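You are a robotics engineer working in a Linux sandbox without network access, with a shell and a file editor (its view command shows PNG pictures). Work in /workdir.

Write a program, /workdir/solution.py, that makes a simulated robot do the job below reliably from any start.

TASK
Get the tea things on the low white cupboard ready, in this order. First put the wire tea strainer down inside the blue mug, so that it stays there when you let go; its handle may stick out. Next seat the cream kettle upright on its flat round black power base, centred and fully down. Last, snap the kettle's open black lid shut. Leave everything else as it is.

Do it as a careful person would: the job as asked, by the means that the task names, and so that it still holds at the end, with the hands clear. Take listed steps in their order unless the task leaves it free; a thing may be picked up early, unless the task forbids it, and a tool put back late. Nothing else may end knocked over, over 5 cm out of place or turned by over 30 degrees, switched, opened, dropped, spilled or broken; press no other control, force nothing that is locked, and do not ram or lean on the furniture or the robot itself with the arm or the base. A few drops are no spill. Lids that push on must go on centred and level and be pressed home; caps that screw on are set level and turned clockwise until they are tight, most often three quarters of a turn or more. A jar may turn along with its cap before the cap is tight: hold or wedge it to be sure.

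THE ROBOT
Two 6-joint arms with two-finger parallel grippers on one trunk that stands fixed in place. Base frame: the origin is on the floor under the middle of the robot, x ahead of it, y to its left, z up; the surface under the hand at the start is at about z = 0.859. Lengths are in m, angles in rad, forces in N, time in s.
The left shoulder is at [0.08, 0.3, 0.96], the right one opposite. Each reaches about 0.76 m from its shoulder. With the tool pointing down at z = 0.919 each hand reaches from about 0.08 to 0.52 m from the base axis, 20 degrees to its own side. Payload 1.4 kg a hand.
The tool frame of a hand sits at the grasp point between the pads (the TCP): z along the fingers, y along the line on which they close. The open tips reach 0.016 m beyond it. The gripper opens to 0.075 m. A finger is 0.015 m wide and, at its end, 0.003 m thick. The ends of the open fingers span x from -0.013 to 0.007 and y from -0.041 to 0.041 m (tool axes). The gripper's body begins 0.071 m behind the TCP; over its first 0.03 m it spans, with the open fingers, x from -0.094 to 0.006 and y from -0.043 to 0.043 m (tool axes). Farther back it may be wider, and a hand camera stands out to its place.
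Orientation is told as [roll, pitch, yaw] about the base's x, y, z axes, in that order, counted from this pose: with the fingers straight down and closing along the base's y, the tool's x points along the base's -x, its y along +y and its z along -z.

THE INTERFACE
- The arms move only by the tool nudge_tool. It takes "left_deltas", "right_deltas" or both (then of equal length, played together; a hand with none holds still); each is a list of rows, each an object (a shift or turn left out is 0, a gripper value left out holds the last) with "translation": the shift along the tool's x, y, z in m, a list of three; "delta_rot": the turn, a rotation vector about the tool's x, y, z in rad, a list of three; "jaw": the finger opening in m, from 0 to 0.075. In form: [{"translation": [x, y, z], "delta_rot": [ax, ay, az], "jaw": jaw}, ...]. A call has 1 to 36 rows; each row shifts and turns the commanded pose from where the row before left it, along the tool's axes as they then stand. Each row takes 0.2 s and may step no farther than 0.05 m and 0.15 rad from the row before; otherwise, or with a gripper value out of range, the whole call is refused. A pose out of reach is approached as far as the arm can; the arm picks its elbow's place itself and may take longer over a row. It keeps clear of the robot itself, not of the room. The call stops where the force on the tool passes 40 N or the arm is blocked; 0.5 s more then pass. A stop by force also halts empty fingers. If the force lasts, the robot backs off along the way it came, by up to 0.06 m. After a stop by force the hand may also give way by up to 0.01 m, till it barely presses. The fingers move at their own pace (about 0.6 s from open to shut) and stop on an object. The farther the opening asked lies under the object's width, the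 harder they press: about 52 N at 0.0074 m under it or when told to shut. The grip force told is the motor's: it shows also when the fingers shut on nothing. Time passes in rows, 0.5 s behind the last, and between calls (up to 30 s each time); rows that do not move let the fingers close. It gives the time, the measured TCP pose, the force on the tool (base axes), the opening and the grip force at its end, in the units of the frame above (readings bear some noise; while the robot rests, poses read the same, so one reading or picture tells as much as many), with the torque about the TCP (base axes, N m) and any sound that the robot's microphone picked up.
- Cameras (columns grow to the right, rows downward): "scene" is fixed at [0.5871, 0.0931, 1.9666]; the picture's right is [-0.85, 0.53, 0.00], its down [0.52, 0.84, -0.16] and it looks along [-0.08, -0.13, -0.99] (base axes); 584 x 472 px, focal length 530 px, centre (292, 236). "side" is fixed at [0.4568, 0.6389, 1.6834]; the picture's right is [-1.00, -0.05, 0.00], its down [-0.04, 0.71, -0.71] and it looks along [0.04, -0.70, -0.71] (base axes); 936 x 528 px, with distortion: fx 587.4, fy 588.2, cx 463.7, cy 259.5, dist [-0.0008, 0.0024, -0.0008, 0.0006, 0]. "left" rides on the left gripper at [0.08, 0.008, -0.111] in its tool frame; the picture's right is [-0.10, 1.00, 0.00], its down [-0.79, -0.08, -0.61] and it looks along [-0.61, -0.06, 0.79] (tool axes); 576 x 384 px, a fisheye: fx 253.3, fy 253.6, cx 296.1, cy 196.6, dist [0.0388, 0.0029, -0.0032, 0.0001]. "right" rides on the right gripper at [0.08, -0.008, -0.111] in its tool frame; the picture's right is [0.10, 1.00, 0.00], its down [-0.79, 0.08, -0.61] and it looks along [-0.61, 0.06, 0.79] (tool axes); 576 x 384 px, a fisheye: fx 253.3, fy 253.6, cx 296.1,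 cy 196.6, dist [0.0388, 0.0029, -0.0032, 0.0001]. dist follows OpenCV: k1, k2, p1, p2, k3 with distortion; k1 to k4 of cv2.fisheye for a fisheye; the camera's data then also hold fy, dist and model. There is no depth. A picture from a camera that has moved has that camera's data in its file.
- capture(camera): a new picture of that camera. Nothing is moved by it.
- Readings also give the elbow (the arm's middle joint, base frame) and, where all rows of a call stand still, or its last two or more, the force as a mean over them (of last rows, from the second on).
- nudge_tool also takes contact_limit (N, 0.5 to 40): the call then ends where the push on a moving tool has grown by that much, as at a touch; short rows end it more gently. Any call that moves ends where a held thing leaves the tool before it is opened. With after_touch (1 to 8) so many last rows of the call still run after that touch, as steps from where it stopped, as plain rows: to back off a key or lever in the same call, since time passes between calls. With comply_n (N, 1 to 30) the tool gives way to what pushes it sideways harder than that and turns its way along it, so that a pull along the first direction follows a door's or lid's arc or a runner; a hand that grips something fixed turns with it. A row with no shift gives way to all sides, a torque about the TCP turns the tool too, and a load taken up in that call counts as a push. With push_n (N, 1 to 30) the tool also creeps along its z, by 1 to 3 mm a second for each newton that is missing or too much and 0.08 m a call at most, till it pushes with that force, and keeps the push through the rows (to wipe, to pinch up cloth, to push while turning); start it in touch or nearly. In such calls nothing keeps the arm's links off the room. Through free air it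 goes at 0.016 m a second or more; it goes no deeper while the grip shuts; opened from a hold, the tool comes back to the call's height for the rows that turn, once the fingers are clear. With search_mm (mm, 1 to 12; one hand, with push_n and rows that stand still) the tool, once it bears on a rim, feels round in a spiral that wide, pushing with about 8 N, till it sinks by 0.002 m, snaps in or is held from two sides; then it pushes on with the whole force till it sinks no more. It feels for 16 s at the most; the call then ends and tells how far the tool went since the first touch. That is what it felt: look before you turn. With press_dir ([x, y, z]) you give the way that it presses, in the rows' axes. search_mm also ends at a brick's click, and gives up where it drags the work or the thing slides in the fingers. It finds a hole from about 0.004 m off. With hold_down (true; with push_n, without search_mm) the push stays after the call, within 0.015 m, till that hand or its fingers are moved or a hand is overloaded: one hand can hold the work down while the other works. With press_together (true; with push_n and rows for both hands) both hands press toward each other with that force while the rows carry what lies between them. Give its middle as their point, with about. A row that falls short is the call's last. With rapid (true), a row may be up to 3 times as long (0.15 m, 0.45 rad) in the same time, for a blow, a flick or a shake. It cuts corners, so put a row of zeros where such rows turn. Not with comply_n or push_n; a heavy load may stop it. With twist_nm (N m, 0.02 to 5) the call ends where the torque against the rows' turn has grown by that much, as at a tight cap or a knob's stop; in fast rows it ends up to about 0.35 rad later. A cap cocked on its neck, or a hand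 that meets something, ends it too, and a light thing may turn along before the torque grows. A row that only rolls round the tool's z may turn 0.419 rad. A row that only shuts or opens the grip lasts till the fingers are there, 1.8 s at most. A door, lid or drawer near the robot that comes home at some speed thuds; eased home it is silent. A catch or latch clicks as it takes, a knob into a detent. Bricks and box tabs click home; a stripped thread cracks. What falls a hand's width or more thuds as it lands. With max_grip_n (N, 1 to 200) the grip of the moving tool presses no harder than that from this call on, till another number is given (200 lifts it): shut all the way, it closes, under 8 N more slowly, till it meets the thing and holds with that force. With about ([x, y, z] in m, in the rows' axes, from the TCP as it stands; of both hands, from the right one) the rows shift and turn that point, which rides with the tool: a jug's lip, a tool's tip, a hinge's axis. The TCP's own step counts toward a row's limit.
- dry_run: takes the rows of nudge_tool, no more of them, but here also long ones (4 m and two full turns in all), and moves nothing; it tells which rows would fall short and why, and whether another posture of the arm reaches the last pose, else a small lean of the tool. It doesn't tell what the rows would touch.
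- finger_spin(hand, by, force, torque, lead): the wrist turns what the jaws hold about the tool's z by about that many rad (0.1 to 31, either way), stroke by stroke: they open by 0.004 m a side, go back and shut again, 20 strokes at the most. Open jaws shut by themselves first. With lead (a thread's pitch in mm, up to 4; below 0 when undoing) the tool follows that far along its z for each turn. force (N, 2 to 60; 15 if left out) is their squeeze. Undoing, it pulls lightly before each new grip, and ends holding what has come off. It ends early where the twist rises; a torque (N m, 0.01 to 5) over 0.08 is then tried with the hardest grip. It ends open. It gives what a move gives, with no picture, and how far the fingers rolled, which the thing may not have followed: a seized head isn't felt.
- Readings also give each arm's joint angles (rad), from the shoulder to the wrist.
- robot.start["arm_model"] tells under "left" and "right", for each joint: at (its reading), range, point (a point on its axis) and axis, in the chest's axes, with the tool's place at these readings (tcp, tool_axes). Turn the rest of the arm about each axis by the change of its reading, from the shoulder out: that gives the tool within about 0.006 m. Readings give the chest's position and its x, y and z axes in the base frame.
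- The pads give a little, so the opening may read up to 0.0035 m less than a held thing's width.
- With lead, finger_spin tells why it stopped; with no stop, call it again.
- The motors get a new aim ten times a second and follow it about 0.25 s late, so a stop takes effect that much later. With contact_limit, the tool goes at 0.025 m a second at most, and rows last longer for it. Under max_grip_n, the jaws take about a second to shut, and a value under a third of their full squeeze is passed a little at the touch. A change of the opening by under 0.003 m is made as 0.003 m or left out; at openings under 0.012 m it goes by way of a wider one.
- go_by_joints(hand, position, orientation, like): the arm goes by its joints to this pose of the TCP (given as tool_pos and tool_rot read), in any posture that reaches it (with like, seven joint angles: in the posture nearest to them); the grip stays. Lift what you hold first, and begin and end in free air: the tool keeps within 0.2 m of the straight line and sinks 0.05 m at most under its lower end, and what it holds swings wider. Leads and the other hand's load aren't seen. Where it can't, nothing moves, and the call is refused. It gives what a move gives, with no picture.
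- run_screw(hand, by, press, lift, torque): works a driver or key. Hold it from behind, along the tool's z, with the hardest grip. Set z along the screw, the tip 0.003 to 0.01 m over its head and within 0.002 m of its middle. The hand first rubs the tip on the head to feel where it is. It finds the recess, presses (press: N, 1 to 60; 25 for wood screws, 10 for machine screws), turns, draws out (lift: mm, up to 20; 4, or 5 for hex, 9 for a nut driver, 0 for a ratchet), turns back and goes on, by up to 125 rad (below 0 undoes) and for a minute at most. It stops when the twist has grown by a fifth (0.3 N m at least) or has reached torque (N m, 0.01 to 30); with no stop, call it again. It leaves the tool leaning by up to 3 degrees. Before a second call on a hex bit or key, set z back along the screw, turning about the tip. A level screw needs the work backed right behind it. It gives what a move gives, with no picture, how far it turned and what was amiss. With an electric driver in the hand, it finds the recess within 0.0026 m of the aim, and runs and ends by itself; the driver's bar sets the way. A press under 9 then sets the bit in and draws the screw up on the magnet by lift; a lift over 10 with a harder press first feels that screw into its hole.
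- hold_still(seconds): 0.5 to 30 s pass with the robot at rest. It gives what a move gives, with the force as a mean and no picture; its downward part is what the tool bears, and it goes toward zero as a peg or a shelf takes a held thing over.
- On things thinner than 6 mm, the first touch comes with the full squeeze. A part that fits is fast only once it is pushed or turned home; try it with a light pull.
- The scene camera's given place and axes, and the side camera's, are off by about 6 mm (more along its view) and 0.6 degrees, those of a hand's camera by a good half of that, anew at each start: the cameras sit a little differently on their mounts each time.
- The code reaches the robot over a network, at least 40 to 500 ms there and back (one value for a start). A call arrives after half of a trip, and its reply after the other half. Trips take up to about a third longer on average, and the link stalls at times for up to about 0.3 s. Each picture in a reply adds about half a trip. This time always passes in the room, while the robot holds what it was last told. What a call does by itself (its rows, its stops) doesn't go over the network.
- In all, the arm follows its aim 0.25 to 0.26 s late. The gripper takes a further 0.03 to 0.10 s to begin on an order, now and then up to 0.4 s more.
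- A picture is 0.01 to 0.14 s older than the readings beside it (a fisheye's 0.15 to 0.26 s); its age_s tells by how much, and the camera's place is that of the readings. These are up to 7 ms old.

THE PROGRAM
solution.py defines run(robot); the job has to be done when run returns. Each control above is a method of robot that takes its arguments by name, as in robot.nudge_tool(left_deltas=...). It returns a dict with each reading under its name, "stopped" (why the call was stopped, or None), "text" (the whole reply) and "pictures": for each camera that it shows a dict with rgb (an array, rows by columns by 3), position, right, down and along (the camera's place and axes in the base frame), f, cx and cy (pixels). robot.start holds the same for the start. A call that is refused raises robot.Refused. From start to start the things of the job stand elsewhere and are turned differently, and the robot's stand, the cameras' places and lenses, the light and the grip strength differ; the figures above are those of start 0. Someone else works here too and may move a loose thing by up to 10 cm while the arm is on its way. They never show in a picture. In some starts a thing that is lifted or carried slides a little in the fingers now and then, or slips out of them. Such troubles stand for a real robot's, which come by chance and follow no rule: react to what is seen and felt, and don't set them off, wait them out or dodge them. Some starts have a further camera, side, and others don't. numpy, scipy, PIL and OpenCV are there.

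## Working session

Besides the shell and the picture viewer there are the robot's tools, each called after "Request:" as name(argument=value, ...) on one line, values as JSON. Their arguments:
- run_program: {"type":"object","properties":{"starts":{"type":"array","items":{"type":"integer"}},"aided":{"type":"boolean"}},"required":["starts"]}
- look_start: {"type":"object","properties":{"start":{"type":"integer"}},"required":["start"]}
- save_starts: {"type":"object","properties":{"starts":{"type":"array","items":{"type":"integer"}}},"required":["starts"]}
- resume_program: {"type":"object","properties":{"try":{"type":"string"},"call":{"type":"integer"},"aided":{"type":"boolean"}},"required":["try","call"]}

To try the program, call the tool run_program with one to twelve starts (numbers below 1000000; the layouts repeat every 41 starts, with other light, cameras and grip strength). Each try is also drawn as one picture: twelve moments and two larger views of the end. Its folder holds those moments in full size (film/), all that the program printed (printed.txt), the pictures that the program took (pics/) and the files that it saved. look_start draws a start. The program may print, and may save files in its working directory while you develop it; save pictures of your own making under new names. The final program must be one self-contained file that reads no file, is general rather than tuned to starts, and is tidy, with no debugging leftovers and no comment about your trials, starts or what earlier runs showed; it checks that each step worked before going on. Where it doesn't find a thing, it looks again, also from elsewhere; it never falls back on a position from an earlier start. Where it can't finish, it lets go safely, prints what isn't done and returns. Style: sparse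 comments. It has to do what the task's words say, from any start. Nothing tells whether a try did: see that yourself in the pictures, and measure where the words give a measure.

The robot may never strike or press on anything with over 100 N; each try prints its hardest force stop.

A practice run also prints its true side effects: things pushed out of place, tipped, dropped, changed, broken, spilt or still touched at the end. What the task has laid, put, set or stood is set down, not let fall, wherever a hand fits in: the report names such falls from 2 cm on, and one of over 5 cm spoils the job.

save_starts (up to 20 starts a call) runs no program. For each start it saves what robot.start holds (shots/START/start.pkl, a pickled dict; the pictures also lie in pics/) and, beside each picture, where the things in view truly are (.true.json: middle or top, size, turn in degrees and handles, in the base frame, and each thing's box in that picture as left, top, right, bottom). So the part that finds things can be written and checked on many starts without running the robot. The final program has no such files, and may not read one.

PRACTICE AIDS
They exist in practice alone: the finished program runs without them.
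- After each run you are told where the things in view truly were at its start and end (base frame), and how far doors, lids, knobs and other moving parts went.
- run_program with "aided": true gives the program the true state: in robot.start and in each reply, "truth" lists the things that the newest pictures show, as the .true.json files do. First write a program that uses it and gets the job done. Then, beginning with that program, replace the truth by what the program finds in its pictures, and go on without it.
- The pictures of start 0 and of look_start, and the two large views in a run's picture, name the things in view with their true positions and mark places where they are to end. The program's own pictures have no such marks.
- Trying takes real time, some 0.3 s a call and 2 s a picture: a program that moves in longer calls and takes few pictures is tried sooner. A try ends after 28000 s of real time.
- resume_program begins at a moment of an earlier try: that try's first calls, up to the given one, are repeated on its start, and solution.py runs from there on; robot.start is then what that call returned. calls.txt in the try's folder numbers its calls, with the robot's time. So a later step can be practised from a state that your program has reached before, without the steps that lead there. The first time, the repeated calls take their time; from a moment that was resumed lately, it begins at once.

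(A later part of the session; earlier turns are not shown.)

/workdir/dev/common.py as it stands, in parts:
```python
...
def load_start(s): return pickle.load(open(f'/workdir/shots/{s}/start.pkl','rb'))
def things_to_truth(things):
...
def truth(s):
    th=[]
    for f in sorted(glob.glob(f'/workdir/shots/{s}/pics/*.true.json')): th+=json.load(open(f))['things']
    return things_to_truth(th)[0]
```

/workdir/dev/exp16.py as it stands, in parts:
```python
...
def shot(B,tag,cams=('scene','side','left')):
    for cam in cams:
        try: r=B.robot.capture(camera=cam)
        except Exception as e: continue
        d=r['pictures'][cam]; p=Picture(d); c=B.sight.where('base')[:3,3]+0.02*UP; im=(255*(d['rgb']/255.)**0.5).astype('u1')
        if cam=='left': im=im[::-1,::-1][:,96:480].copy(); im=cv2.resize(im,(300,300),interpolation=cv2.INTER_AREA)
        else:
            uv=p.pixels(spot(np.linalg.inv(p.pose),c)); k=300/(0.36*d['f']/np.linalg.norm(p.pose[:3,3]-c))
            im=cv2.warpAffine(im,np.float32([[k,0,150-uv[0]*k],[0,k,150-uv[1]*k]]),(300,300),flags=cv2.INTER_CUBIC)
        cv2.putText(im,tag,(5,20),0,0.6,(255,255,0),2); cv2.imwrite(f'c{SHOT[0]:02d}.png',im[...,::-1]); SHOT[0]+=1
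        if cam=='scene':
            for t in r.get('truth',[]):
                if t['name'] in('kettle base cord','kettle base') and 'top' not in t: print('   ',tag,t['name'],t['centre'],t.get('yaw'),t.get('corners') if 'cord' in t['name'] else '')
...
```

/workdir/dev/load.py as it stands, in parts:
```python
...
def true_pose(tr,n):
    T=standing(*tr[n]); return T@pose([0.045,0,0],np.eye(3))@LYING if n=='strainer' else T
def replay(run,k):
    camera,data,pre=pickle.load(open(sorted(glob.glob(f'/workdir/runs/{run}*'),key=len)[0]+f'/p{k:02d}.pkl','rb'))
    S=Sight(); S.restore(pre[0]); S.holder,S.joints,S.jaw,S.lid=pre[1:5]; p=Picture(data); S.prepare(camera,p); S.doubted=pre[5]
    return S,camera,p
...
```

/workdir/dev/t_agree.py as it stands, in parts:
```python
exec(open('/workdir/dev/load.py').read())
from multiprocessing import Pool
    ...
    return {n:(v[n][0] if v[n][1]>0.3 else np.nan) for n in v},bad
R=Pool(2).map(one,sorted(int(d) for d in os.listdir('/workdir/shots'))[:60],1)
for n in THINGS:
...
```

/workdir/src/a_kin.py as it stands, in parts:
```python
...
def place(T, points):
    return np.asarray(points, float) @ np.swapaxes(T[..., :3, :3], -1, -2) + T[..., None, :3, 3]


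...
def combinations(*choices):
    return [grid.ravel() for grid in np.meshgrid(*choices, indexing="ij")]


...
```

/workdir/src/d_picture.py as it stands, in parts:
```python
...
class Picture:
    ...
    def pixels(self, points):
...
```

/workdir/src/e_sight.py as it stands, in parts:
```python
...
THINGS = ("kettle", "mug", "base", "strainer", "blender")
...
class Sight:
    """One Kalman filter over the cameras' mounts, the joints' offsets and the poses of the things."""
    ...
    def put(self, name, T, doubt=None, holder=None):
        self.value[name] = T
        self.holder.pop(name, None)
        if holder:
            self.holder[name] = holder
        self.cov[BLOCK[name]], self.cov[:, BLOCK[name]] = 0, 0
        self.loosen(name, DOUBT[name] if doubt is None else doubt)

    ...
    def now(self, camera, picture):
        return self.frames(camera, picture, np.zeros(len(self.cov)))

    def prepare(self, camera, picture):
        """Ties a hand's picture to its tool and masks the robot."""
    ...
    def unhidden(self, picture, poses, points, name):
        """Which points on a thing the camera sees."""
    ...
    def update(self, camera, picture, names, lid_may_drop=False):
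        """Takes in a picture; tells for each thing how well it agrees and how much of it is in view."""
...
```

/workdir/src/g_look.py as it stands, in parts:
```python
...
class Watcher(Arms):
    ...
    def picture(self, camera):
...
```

View /tmp/m1.png

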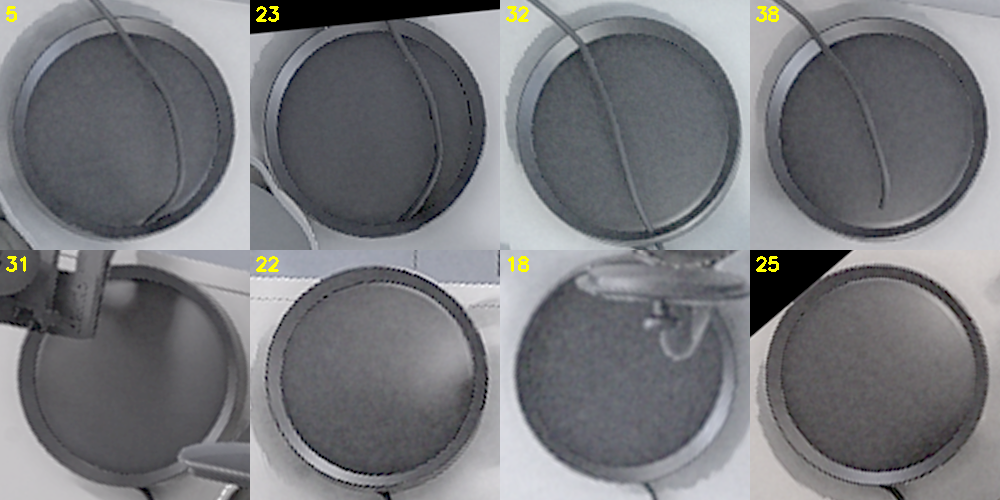

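```bash
cd /workdir; export OMP_NUM_THREADS=1; cat > /tmp/a.py <<'P'
exec(open('/workdir/dev/load.py').read())
def score(self,picture):
    poses = self.now("scene", picture)
    grid = np.stack([*combinations(*[np.arange(-0.1, 0.1, 0.001)] * 2), np.full(200**2, 0.025)], -1)
    points, seen = place(poses["base"], grid), np.hypot(grid[:, 0], grid[:, 1]) < 0.068
    seen[seen] = self.unhidden(picture, poses, points[seen], "base")
    uv = picture.pixels(place(np.linalg.inv(poses["camera"]), points)).reshape(200, 200, 2)
    dish = cv2.remap(picture.light, uv.astype(np.float32), None, cv2.INTER_LINEAR)
    angle, offset, shift, bend = (v[:, None] for v in combinations(np.arange(0, np.pi, 0.06), np.arange(-45, 46, 1.5), [-20, 0, 20], [-0.006, 0, 0.006]))
    along = np.linspace(-35, 35, 24)
    chords = (shift + along + 1j * (offset + bend * along**2)) * np.exp(1j * angle) + 100 + 100j
    def read(layer, aside):
        at = chords + 1j * aside * np.exp(1j * angle)
        return cv2.remap(layer,at.imag.astype('f4'),at.real.astype('f4'),cv2.INTER_LINEAR)
    ok=read(seen.reshape(200,200).astype('f4'),0).min(1)>0.99
    o=[]
    for w in (3,4,5,6):
        ridge = (read(dish, w) + read(dish, -w) - 2 * read(dish, 0))[ok]
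        o.append(np.max(np.abs(ridge.mean(1)) / (ridge.std(1) + 0.01), initial=0))
        o.append(np.max(np.abs(ridge.mean(1)) / (ridge.std(1) + 0.03), initial=0))
    return o
R={}
for s in sorted(int(d) for d in os.listdir('/workdir/shots')):
    st=load_start(s); tr=truth(s)
    if 'base' not in tr: continue
    S=Sight(); S.read(st); p=Picture(st['pictures']['scene']); S.prepare('scene',p)
    for n in THINGS:
        if n in tr: S.put(n,true_pose(tr,n))
    S.update('scene',p,THINGS); R[s]=score(S,p)
c=[s for s in R if s%41 in(5,23,32,38)]
for s in c: print(s,np.round(R[s],1))
O=np.array([R[s] for s in R if s not in c]); print(O.max(0).round(1),np.sort(O,0)[-2].round(1),np.median(O,0).round(1))
P
python /tmp/a.py
```

```text
5 [4.5 3.2 4.8 3.7 4.  3.3 4.  3.3]
23 [1.2 1.1 1.6 1.4 2.1 1.9 2.4 2.2]
32 [4.9 4.1 5.1 4.4 5.3 4.5 5.1 4.3]
38 [2.9 2.5 2.8 2.5 3.3 2.7 3.7 3.1]
[1.3 1.  1.4 1.  1.7 1.1 1.9 1.3] [1.3 1.  1.4 1.  1.7 1.1 1.8 1.2] [1.  0.6 1.2 0.8 1.3 0.8 1.3 0.9]
```

Request:
save_starts(starts=[866,907,884,925,893,934,899,940,892,933,883,885,891])

```text
shots/866: start.pkl, pics/000_scene.true.json, pics/000_right.true.json, pics/000_left.true.json, pics/000_side.true.json
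shots/907: start.pkl, pics/000_scene.true.json, pics/000_right.true.json, pics/000_left.true.json
shots/884: start.pkl, pics/000_scene.true.json, pics/000_right.true.json, pics/000_left.true.json, pics/000_side.true.json
shots/925: start.pkl, pics/000_scene.true.json, pics/000_right.true.json, pics/000_left.true.json, pics/000_side.true.json
shots/893: start.pkl, pics/000_scene.true.json, pics/000_right.true.json, pics/000_left.true.json, pics/000_side.true.json
shots/934: start.pkl, pics/000_scene.true.json, pics/000_right.true.json, pics/000_left.true.json, pics/000_side.true.json
shots/899: start.pkl, pics/000_scene.true.json, pics/000_right.true.json, pics/000_left.true.json, pics/000_side.true.json
shots/940: start.pkl, pics/000_scene.true.json, pics/000_right.true.json, pics/000_left.true.json, pics/000_side.true.json
shots/892: start.pkl, pics/000_scene.true.json, pics/000_right.true.json, pics/000_left.true.json, pics/000_side.true.json
shots/933: start.pkl, pics/000_scene.true.json, pics/000_right.true.json, pics/000_left.true.json
shots/883: start.pkl, pics/000_scene.true.json, pics/000_right.true.json, pics/000_left.true.json, pics/000_side.true.json
shots/885: start.pkl, pics/000_scene.true.json, pics/000_right.true.json, pics/000_left.true.json, pics/000_side.true.json
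shots/891: start.pkl, pics/000_scene.true.json, pics/000_right.true.json, pics/000_left.true.json, pics/000_side.true.json
```

```bash
cd /workdir; export OMP_NUM_THREADS=1; python /tmp/a.py; python - <<'P'
import sys; sys.path.insert(0,'/workdir/dev')
from common import *
for s in (12,24,30,883,885,891,892,933,5,866,907,23,884,925,32,893,934,38,899,940):
    th=[]
    for f in sorted(glob.glob(f'/workdir/shots/{s}/pics/*.true.json')): th+=json.load(open(f))['things']
    T=things_to_truth(th)[1]; b=T.get('kettle base'); print(s,s%41,b and (b['centre'],b['yaw'],b.get('tilt'),b.get('size')))
P
```

```text
5 [4.5 3.2 4.8 3.7 4.  3.3 4.  3.3]
23 [1.2 1.1 1.6 1.4 2.1 1.9 2.4 2.2]
32 [4.9 4.1 5.1 4.4 5.3 4.5 5.1 4.3]
38 [2.9 2.5 2.8 2.5 3.3 2.7 3.7 3.1]
866 [2.9 2.3 2.8 2.5 3.4 2.8 3.4 2.9]
884 [1.  0.9 1.  0.8 1.3 1.2 2.1 1.9]
893 [3.4 3.  3.9 3.4 4.5 3.9 4.6 3.9]
899 [4.7 3.7 5.3 4.3 5.5 4.5 5.3 4.4]
907 [2.  1.7 2.5 2.1 3.5 2.8 3.6 3. ]
925 [1.  0.9 1.2 1.1 1.9 1.7 3.1 2.6]
934 [3.3 2.9 3.3 3.  4.4 3.8 5.1 4.4]
940 [2.8 2.3 3.1 2.6 3.2 2.8 3.2 2.7]
[1.7 1.  1.9 1.2 2.3 1.4 2.5 1.7] [1.5 1.  1.6 1.1 1.8 1.3 2.2 1.6] [1.  0.6 1.2 0.8 1.3 0.8 1.3 0.9]
12 12 ([0.767, 0.226, 0.871], -75.0, 180, [0.179, 0.179, 0.023])
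24 24 ([0.653, -0.005, 0.876], 127.0, 3, [0.179, 0.179, 0.023])
30 30 ([0.707, 0.12, 0.876], 119.0, 3, [0.179, 0.179, 0.023])
883 22 ([0.628, 0.245, 0.871], 178.0, 0, [0.179, 0.179, 0.023])
885 24 ([0.653, -0.005, 0.876], 127.0, 3, [0.179, 0.179, 0.023])
891 30 ([0.707, 0.12, 0.876], 119.0, 3, [0.179, 0.179, 0.023])
892 31 ([0.512, 0.228, 0.871], -102.0, 0, [0.179, 0.179, 0.023])
933 31 ([0.512, 0.228, 0.871], -102.0, 0, [0.179, 0.179, 0.023])
5 5 ([0.717, 0.209, 0.871], 82.0, 0, [0.179, 0.179, 0.023])
866 5 ([0.717, 0.209, 0.871], 82.0, 0, [0.179, 0.179, 0.023])
907 5 ([0.717, 0.209, 0.871], 82.0, 0, [0.179, 0.179, 0.023])
23 23 ([0.675, 0.131, 0.871], 84.0, 0, [0.179, 0.179, 0.023])
884 23 ([0.675, 0.131, 0.871], 84.0, 0, [0.179, 0.179, 0.023])
925 23 ([0.675, 0.131, 0.871], 84.0, 0, [0.179, 0.179, 0.023])
32 32 ([0.767, 0.109, 0.872], 91.0, 0, [0.179, 0.179, 0.023])
893 32 ([0.767, 0.109, 0.872], 91.0, 0, [0.179, 0.179, 0.023])
934 32 ([0.767, 0.109, 0.872], 91.0, 0, [0.179, 0.179, 0.023])
38 38 ([0.727, 0.262, 0.871], 80.0, 0, [0.179, 0.179, 0.023])
899 38 ([0.727, 0.262, 0.871], 80.0, 0, [0.179, 0.179, 0.023])
940 38 ([0.727, 0.262, 0.871], 80.0, 0, [0.179, 0.179, 0.023])
```

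```bash
cd /workdir; export OMP_NUM_THREADS=1; cat > /tmp/a.py <<'P'
exec(open('/workdir/dev/load.py').read())
def prep(self,picture):
    poses = self.now("scene", picture)
    grid = np.stack([*combinations(*[np.arange(-0.1, 0.1, 0.001)] * 2), np.full(200**2, 0.025)], -1)
    points, seen = place(poses["base"], grid), np.hypot(grid[:, 0], grid[:, 1]) < 0.068
    seen[seen] = self.unhidden(picture, poses, points[seen], "base")
    uv = picture.pixels(place(np.linalg.inv(poses["camera"]), points)).reshape(200, 200, 2)
    return cv2.remap(picture.light, uv.astype(np.float32), None, cv2.INTER_LINEAR), seen.reshape(200,200)
R={}
for s in sorted(int(d) for d in os.listdir('/workdir/shots')):
    st=load_start(s); tr=truth(s)
    if 'base' not in tr: continue
    S=Sight(); S.read(st); p=Picture(st['pictures']['scene']); S.prepare('scene',p)
    for n in THINGS:
        if n in tr: S.put(n,true_pose(tr,n))
    S.update('scene',p,THINGS); R[s]=prep(S,p)
pickle.dump(R,open('/tmp/dish.pkl','wb'))
P
python /tmp/a.py; cat > /tmp/b.py <<'P'
import pickle,numpy as np,cv2
np.set_printoptions(linewidth=200,suppress=True)
R=pickle.load(open('/tmp/dish.pkl','rb'))
def score(dish,seen,sig,k,q):
    # ridge strength = largest |eigenvalue| of the Hessian, long connected piece
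    g=cv2.GaussianBlur(dish,(0,0),sig); xx=cv2.Sobel(g,-1,2,0)/4; yy=cv2.Sobel(g,-1,0,2)/4; xy=cv2.Sobel(g,-1,1,1)/4
    r=np.hypot(xx-yy,2*xy); ok=cv2.erode(seen.astype('u1'),np.ones((k,k),'u1'))>0
    if ok.sum()<2000: return 0
    return np.percentile(r[ok],q)/np.median(r[ok])
c=[s for s in R if s%41 in(5,23,32,38)]
for sig in (1,1.5,2,3):
  for k in (5,11):
    for q in (92,95,97):
        v={s:score(*R[s],sig,k,q) for s in R}
        o=sorted(((round(float(v[s]),1),s) for s in R if s not in c),reverse=True)[:3]
        print(sig,k,q,np.round(sorted(v[s] for s in c)[:4],1),o)
P
python /tmp/b.py
```

```text
1 5 92 [2.2 2.4 2.5 2.8] [(4.0, 31), (3.1, 37), (2.9, 9)]
1 5 95 [2.7 3.1 3.7 4.2] [(6.4, 31), (6.0, 37), (4.4, 9)]
1 5 97 [3.2 4.  5.4 5.4] [(9.4, 37), (8.8, 31), (8.0, 6)]
1 11 92 [2.3 2.4 2.6 2.9] [(3.7, 31), (3.0, 9), (2.4, 37)]
1 11 95 [2.7 3.2 3.7 4.3] [(6.1, 31), (4.7, 9), (4.2, 37)]
1 11 97 [3.3 4.  5.2 5.5] [(8.2, 31), (7.2, 37), (6.9, 6)]
1.5 5 92 [2.3 2.6 2.7 3.1] [(5.0, 31), (3.5, 37), (3.2, 9)]
1.5 5 95 [2.7 3.4 4.  4.6] [(7.5, 31), (6.3, 37), (4.4, 9)]
1.5 5 97 [3.5 4.4 5.8 6.1] [(9.8, 31), (9.3, 37), (8.4, 6)]
1.5 11 92 [2.3 2.6 2.7 3.1] [(4.6, 31), (3.3, 9), (2.5, 37)]
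1.5 11 95 [2.8 3.4 4.  4.7] [(7.0, 31), (4.8, 9), (4.5, 37)]
1.5 11 97 [3.5 4.4 5.7 6. ] [(9.2, 31), (7.4, 37), (7.0, 6)]
2 5 92 [2.3 2.7 2.9 3.3] [(5.8, 31), (4.0, 37), (3.4, 9)]
2 5 95 [2.8 3.6 4.4 4.8] [(8.5, 31), (6.5, 37), (4.9, 6)]
2 5 97 [3.6 4.6 6.  6.1] [(10.8, 31), (9.9, 37), (8.5, 6)]
2 11 92 [2.3 2.7 2.9 3.3] [(5.6, 31), (3.6, 9), (2.7, 37)]
2 11 95 [2.9 3.7 4.4 4.8] [(8.2, 31), (5.1, 37), (4.9, 9)]
2 11 97 [3.7 4.7 5.9 5.9] [(10.3, 31), (7.8, 37), (7.2, 26)]
3 5 92 [2.4 2.8 3.4 3.5] [(6.9, 31), (4.7, 37), (3.9, 9)]
3 5 95 [3.  3.7 4.7 4.7] [(9.5, 31), (7.3, 37), (5.8, 892)]
3 5 97 [3.9 4.4 5.6 5.8] [(11.5, 31), (10.5, 37), (8.1, 26)]
3 11 92 [2.4 2.9 3.4 3.5] [(6.6, 31), (4.2, 9), (3.8, 37)]
3 11 95 [3.  3.8 4.6 4.8] [(9.3, 31), (6.3, 37), (5.5, 26)]
3 11 97 [3.9 4.5 5.6 5.7] [(11.5, 31), (8.6, 37), (8.3, 26)]
```

```bash
cd /workdir; export OMP_NUM_THREADS=1; cat > /tmp/a.py <<'P'
exec(open('/workdir/dev/load.py').read())
def prep(self,picture):
    poses = self.now("scene", picture)
    grid = np.stack([*combinations(*[np.arange(-0.1, 0.1, 0.001)] * 2), np.full(200**2, 0.025)], -1)
    points, seen = place(poses["base"], grid), np.hypot(grid[:, 0], grid[:, 1]) < 0.068
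    seen[seen] = self.unhidden(picture, poses, points[seen], "base")
    uv = picture.pixels(place(np.linalg.inv(poses["camera"]), points)).reshape(200, 200, 2)
    return cv2.remap(picture.light, uv.astype(np.float32), None, cv2.INTER_LINEAR), seen.reshape(200,200)
R=pickle.load(open('/tmp/dish.pkl','rb'))
for d in sorted(glob.glob('/workdir/runs/0[23]*')):
    n=os.path.basename(d)
    try:
        S,c,p=replay(n,4)
        if c!='scene' or 'base' not in S.value or 'base' in S.doubted or S.holder: continue
    except Exception as e: continue
    R[int(n.split('start')[1])+41*100*int(n[:3])]=prep(S,p)
print(len(R)); pickle.dump(R,open('/tmp/dish2.pkl','wb'))
P
python /tmp/a.py; cat > /tmp/b.py <<'P'
import pickle,numpy as np,cv2
np.set_printoptions(linewidth=200,suppress=True)
R=pickle.load(open('/tmp/dish2.pkl','rb'))
def combinations(*choices): return [grid.ravel() for grid in np.meshgrid(*choices, indexing="ij")]
def score(dish,seen,L,B,ws):
    angle, offset, shift, bend = (v[:, None] for v in combinations(np.arange(0, np.pi, 0.06), np.arange(-45, 46, 1.5), [-20, 0, 20], [-B, 0, B]))
    along = np.linspace(-L, L, 24)
    chords = (shift + along + 1j * (offset + bend * along**2)) * np.exp(1j * angle) + 100 + 100j
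    def read(layer, aside):
        at = chords + 1j * aside * np.exp(1j * angle)
        return cv2.remap(layer,at.imag.astype('f4'),at.real.astype('f4'),cv2.INTER_LINEAR)
    ok=read(seen.astype('f4'),0).min(1)>0.99; o=[]
    for w in ws:
        ridge = (read(dish, w) + read(dish, -w) - 2 * read(dish, 0))[ok]
        o+=[np.max(np.abs(ridge.mean(1)) / (ridge.std(1) + e), initial=0) for e in (0.03,0.06)]
    return o
c=[s for s in R if s%41 in(5,23,32,38)]
for L,B in ((35,0.006),(35,0.008),(42,0.007),(28,0.007)):
    v={s:score(*R[s],L,B,(5,7)) for s in R}
    print(L,B); print(np.sort([v[s] for s in c],0)[:2].round(2)); print(np.sort([v[s] for s in R if s not in c],0)[-2:].round(2))
P
python /tmp/b.py
```

```text
105
35 0.006
[[1.21 1.08 2.15 1.84]
 [1.69 1.44 2.16 1.85]]
[[1.28 1.   1.84 1.32]
 [1.45 1.01 2.06 1.51]]
35 0.008
[[1.21 1.08 1.84 1.54]
 [1.35 1.18 1.87 1.56]]
[[1.32 0.95 1.84 1.32]
 [1.45 1.   2.06 1.51]]
42 0.007
[[0.85 0.76 1.34 1.18]
 [1.01 0.88 1.34 1.18]]
[[1.1  0.86 1.28 1.01]
 [1.11 0.87 1.56 1.1 ]]
28 0.007
[[2.3  1.88 2.7  2.21]
 [2.62 2.17 3.23 2.59]]
[[1.57 1.21 2.32 1.69]
 [1.66 1.25 2.44 1.72]]
```

```bash
cd /workdir; for s in 24 30; do grep -v '^ *\.*$' runs/037_start$s/printed.txt | cut -c1-150 | head -60; done; cat dev/exp16.py
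```

```text
2 t0 s get_ready  DOUBT strainer
3 t15 s get_ready  DOUBT strainer
   TRUE start  K[ 0.501 -0.077  0.958] tilt 0 foot [0.86, 1.056]
5 t25 l take_handle ba100/5
6 t31 l take_handle ba100/5
   level -1.8 [0.1 3. ] 2.0 [-0.3  1.5]
7 t39 l take_handle ba86/5
8 t46 l lift_kettle ke94/5 ba87/5 j19.5 in[ 60  -2 136] z6 W9.0
9 t50 l lift_kettle ke93/5 ba82/4 j19.5 in[ 60  -3 136] z17 W10.0
10 t54 l carry ke93/5 ba82/3 j19.5 in[ 60  -2 136] z77 W10.0
11 t58 l carry ke95/5 ba95/3 j19.5 in[ 60  -2 136] z76 W10.1
13 t65 l carry ke96/5 ba94/3 j19.5 in[ 61  -2 136] z77 W10.5
15 t71 l carry ke91/5 j19.5 in[ 61  -2 137] z80 W10.4
17 t76 l carry ke87/5 j19.5 in[ 60  -2 137] z82 W10.4
19 t82 l carry ke88/5 ba100/1 j19.5 in[ 61  -3 137] z79 W10.2
21 t87 l carry ke85/5 ba100/1 j19.5 in[ 60  -3 138] z81 W10.5
   TRUE over  K[0.675 0.006 1.037] tilt 0 foot [0.939, 1.136] B[0.697, 0.011, 0.889] 158.0 13
23 t94 l lower ke88/5 ba39/1 j19.8 in[ 66  -2 136] z72 W10.2 seat 5.2 47.8 0.8
24 t94 s lower ke62/5 ba84/5 j19.8 in[ 66  -2 135] z72 W10.2 seat 3.7 47.4 1.4
25 t100 l lower ke91/5 ba58/1 j19.8 in[ 66  -2 136] z51 W10.7 seat 4.7 27.1 0.9
26 t100 s lower ke79/5 ba83/5 j19.8 in[ 66  -3 135] z51 W10.7 seat 4.7 26.7 1.4
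27 t105 l lower ke91/5 ba60/1 j19.8 in[ 66  -2 135] z57 W10.5 seat 2.8 32.7 0.9
28 t105 s lower ke84/5 ba82/5 j19.8 in[ 66  -3 135] z57 W10.5 seat 2.6 32.4 0.7
29 t110 l lower ke95/5 ba69/1 j19.8 in[ 66  -2 135] z44 W10.5 seat 2.0 19.5 0.2
30 t110 s lower ke80/5 ba85/5 j19.8 in[ 66  -3 135] z44 W10.5 seat 3.5 19.1 0.3
31 t115 l lower ke93/5 ba63/1 j19.8 in[ 66  -2 136] z43 W10.6 seat 1.2 17.7 0.7
32 t115 s lower ke78/5 ba84/5 j19.8 in[ 66  -2 135] z42 W10.6 seat 0.4 17.1 0.3
33 t120 l lower ke93/5 ba62/1 j19.8 in[ 66  -2 136] z42 W10.5 seat 1.9 17.0 0.8
34 t120 s lower ke80/5 ba85/5 j19.8 in[ 66  -2 135] z42 W10.5 seat 1.5 16.6 0.6
   TRUE hover  K[0.702 0.029 0.994] tilt 8 foot [0.88, 1.108] B[0.697, 0.011, 0.888] 158.0 13
35 t126 l lower ke94/5 ba45/1 j19.8 in[ 66  -2 135] z31 W8.9 seat 3.0 5.8 0.6
36 t126 s lower ke79/5 ba93/5 j19.8 in[ 66  -2 135] z31 W8.9 seat 4.0 5.5 0.7
37 t131 l lower ke94/5 ba72/1 j19.8 in[ 66  -2 136] z30 W7.3 seat 3.8 4.8 0.7
38 t131 s lower ke76/5 ba97/5 j19.8 in[ 66  -2 136] z30 W7.3 seat 4.6 4.6 0.8
39 t136 l lower ke94/5 ba64/1 j19.8 in[ 66  -2 136] z30 W5.2 seat 4.5 4.8 0.5
40 t136 s lower ke76/5 ba100/5 j19.8 in[ 66  -2 136] z30 W5.2 seat 5.0 4.6 0.7
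   TRUE down  K[0.701 0.026 0.983] tilt 9 foot [0.869, 1.096] B[0.694, 0.007, 0.883] 157.0 9
41 t150 l set_kettle_dow ba35/2 seat 9.3 2.3 0.7
42 t150 s set_kettle_dow ba82/5 seat 6.1 0.7 0.7
   TRUE free  K[0.696 0.023 0.981] tilt 8 foot [0.867, 1.094] B[0.693, 0.006, 0.882] 157.0 8
    free kettle base [0.693, 0.006, 0.882] 157.0 
    free kettle base cord [0.742, -0.033, 0.893] None [[0.814, -0.004, 0.928], [0.817, 0.012, 0.983], [0.638, -0.086, 0.876], [0.639, -0.086, 0.869]]
43 t159 l tip_lid  seat 6.0 0.6 0.7
44 t168 l tip_lid  seat 6.2 0.6 0.7
45 t174 l press_lid  seat 6.2 0.7 0.7
  !! heard: click
   latch at 14 reach 0.083
46 t190 l press_lid  seat 6.5 0.7 0.7
    lid kettle base cord [0.742, -0.031, 0.892] None [[0.815, 0.005, 0.948], [0.817, 0.012, 0.983], [0.639, -0.086, 0.876], [0.639, -0.087, 0.869]]
    lid kettle base [0.695, 0.007, 0.878] 158.0 
   TRUE end  K[0.696 0.021 0.978] tilt 5 foot [0.87, 1.087]
   TRUE start  K[0.555 0.051 0.958] tilt 0 foot [0.86, 1.056]
5 t20 l take_handle ba100/2
6 t25 l take_handle ba100/2
   level -0.4 [1.4 1.4] 1.1 [0.1 1. ]
7 t33 l take_handle 
8 t38 l lift_kettle ke93/5 j20.1 in[ 75   0 127] z7 W9.0
9 t41 l lift_kettle ke96/5 j20.1 in[ 75   0 127] z17 W10.0
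10 t45 l carry ke95/5 j20.1 in[ 75   0 127] z72 W10.5
11 t48 l carry ke95/4 j20.1 in[ 85   1 123] z67 W10.0
12 t48 s carry ke59/7 DOUBT base j20.1 in[ 85   0 122] z69 W10.0
13 t54 l carry ke89/4 DOUBT base j20.1 in[ 85   1 123] z70 W10.5
14 t57 l carry ke98/4 DOUBT base j20.1 in[ 86   1 123] z77 W10.4
15 t57 s carry ke57/7 DOUBT base j20.1 in[ 86   1 123] z77 W10.4
16 t62 l carry ke95/4 DOUBT base j20.1 in[ 86   1 123] z78 W10.4
17 t62 s carry ke59/7 DOUBT base j20.1 in[ 86   1 122] z78 W10.4
LOST the base isn't where it was
18 t73 l set_kettle_dow  DOUBT base
19 t73 s set_kettle_dow  DOUBT base
   TRUE free  K[0.566 0.048 0.958] tilt 0 foot [0.86, 1.056] B[0.754, 0.116, 0.888] 154.0 13
    free kettle base [0.754, 0.116, 0.888] 154.0 
    free kettle base cord [0.795, 0.074, 0.894] None [[0.864, 0.096, 0.921], [0.867, 0.112, 0.983], [0.697, 0.027, 0.882], [0.697, 0.027, 0.882]]
20 t92 r tip_lid  DOUBT base
21 t103 l press_lid ke50/2 DOUBT base
  !! heard: click
   latch at 11 reach 0.083
22 t118 l press_lid  DOUBT base
    lid kettle base [0.754, 0.116, 0.888] 154.0 
    lid kettle base cord [0.795, 0.074, 0.894] None [[0.864, 0.096, 0.921], [0.867, 0.112, 0.983], [0.697, 0.027, 0.882], [0.697, 0.027, 0.882]]
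   TRUE end  K[0.566 0.048 0.958] tilt 0 foot [0.86, 1.056]
SHOT=[0]
def shot(B,tag,cams=('scene','side','left')):
    for cam in cams:
        try: r=B.robot.capture(camera=cam)
        except Exception as e: continue
        d=r['pictures'][cam]; p=Picture(d); c=B.sight.where('base')[:3,3]+0.02*UP; im=(255*(d['rgb']/255.)**0.5).astype('u1')
        if cam=='left': im=im[::-1,::-1][:,96:480].copy(); im=cv2.resize(im,(300,300),interpolation=cv2.INTER_AREA)
        else:
            uv=p.pixels(spot(np.linalg.inv(p.pose),c)); k=300/(0.36*d['f']/np.linalg.norm(p.pose[:3,3]-c))
            im=cv2.warpAffine(im,np.float32([[k,0,150-uv[0]*k],[0,k,150-uv[1]*k]]),(300,300),flags=cv2.INTER_CUBIC)
        cv2.putText(im,tag,(5,20),0,0.6,(255,255,0),2); cv2.imwrite(f'c{SHOT[0]:02d}.png',im[...,::-1]); SHOT[0]+=1
        if cam=='scene':
            for t in r.get('truth',[]):
                if t['name'] in('kettle base cord','kettle base') and 'top' not in t: print('   ',tag,t['name'],t['centre'],t.get('yaw'),t.get('corners') if 'cord' in t['name'] else '')
def tr(B,tag):
    th={}
    for cam in ('scene','side'):
        try: th.update({t['name']:t for t in B.robot.capture(camera=cam).get('truth',[]) if 'top' not in t})
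        except Exception: pass
    o=''
    if 'kettle' in th: k=th['kettle']; a=np.array(k['centre'])-0.0315*heading(np.radians(k['yaw'])); o+=f" K{a.round(4)} tilt {k.get('tilt')}"
    if 'kettle base' in th: k=th['kettle base']; o+=f" B{k['centre']} {k['yaw']} {k.get('tilt')}"
    print('   TRUE',tag,o)
def run(robot):
    B=Job(robot)
    try:
        B.get_ready(); tr(B,'start'); m,h,g=B.plan_handle(B.sight.where('kettle')); B.take_handle(h,g); tr(B,'held'); shot(B,'held',('scene','side'))
        K=B.sight.where('kettle'); away=unit((K-B.sight.where('base'))[:3,3]*[1,1,0])
        for B.weight in (3.5,7.0): B.bear(h,shifted(K,0.001*UP),hanging=False); tr(B,f'w{B.weight}')
        B.weight=8.5
        for d in (0.005,0.012,0.02,0.03,0.04):
            B.bear(h,shifted(K,d*away),hanging=False); tr(B,f'd{d}')
            if d in (0.02,0.04): shot(B,f'd{d}',('scene','side'))
        B.lift_kettle(h); tr(B,'up'); B.bear(h,upright(B.sight.where('kettle'),0.06)); tr(B,'high'); shot(B,'high',('scene','side'))
        B.set_kettle_down(h)
    except Trouble as e: print('TROUBLE',e)
    pad()
```

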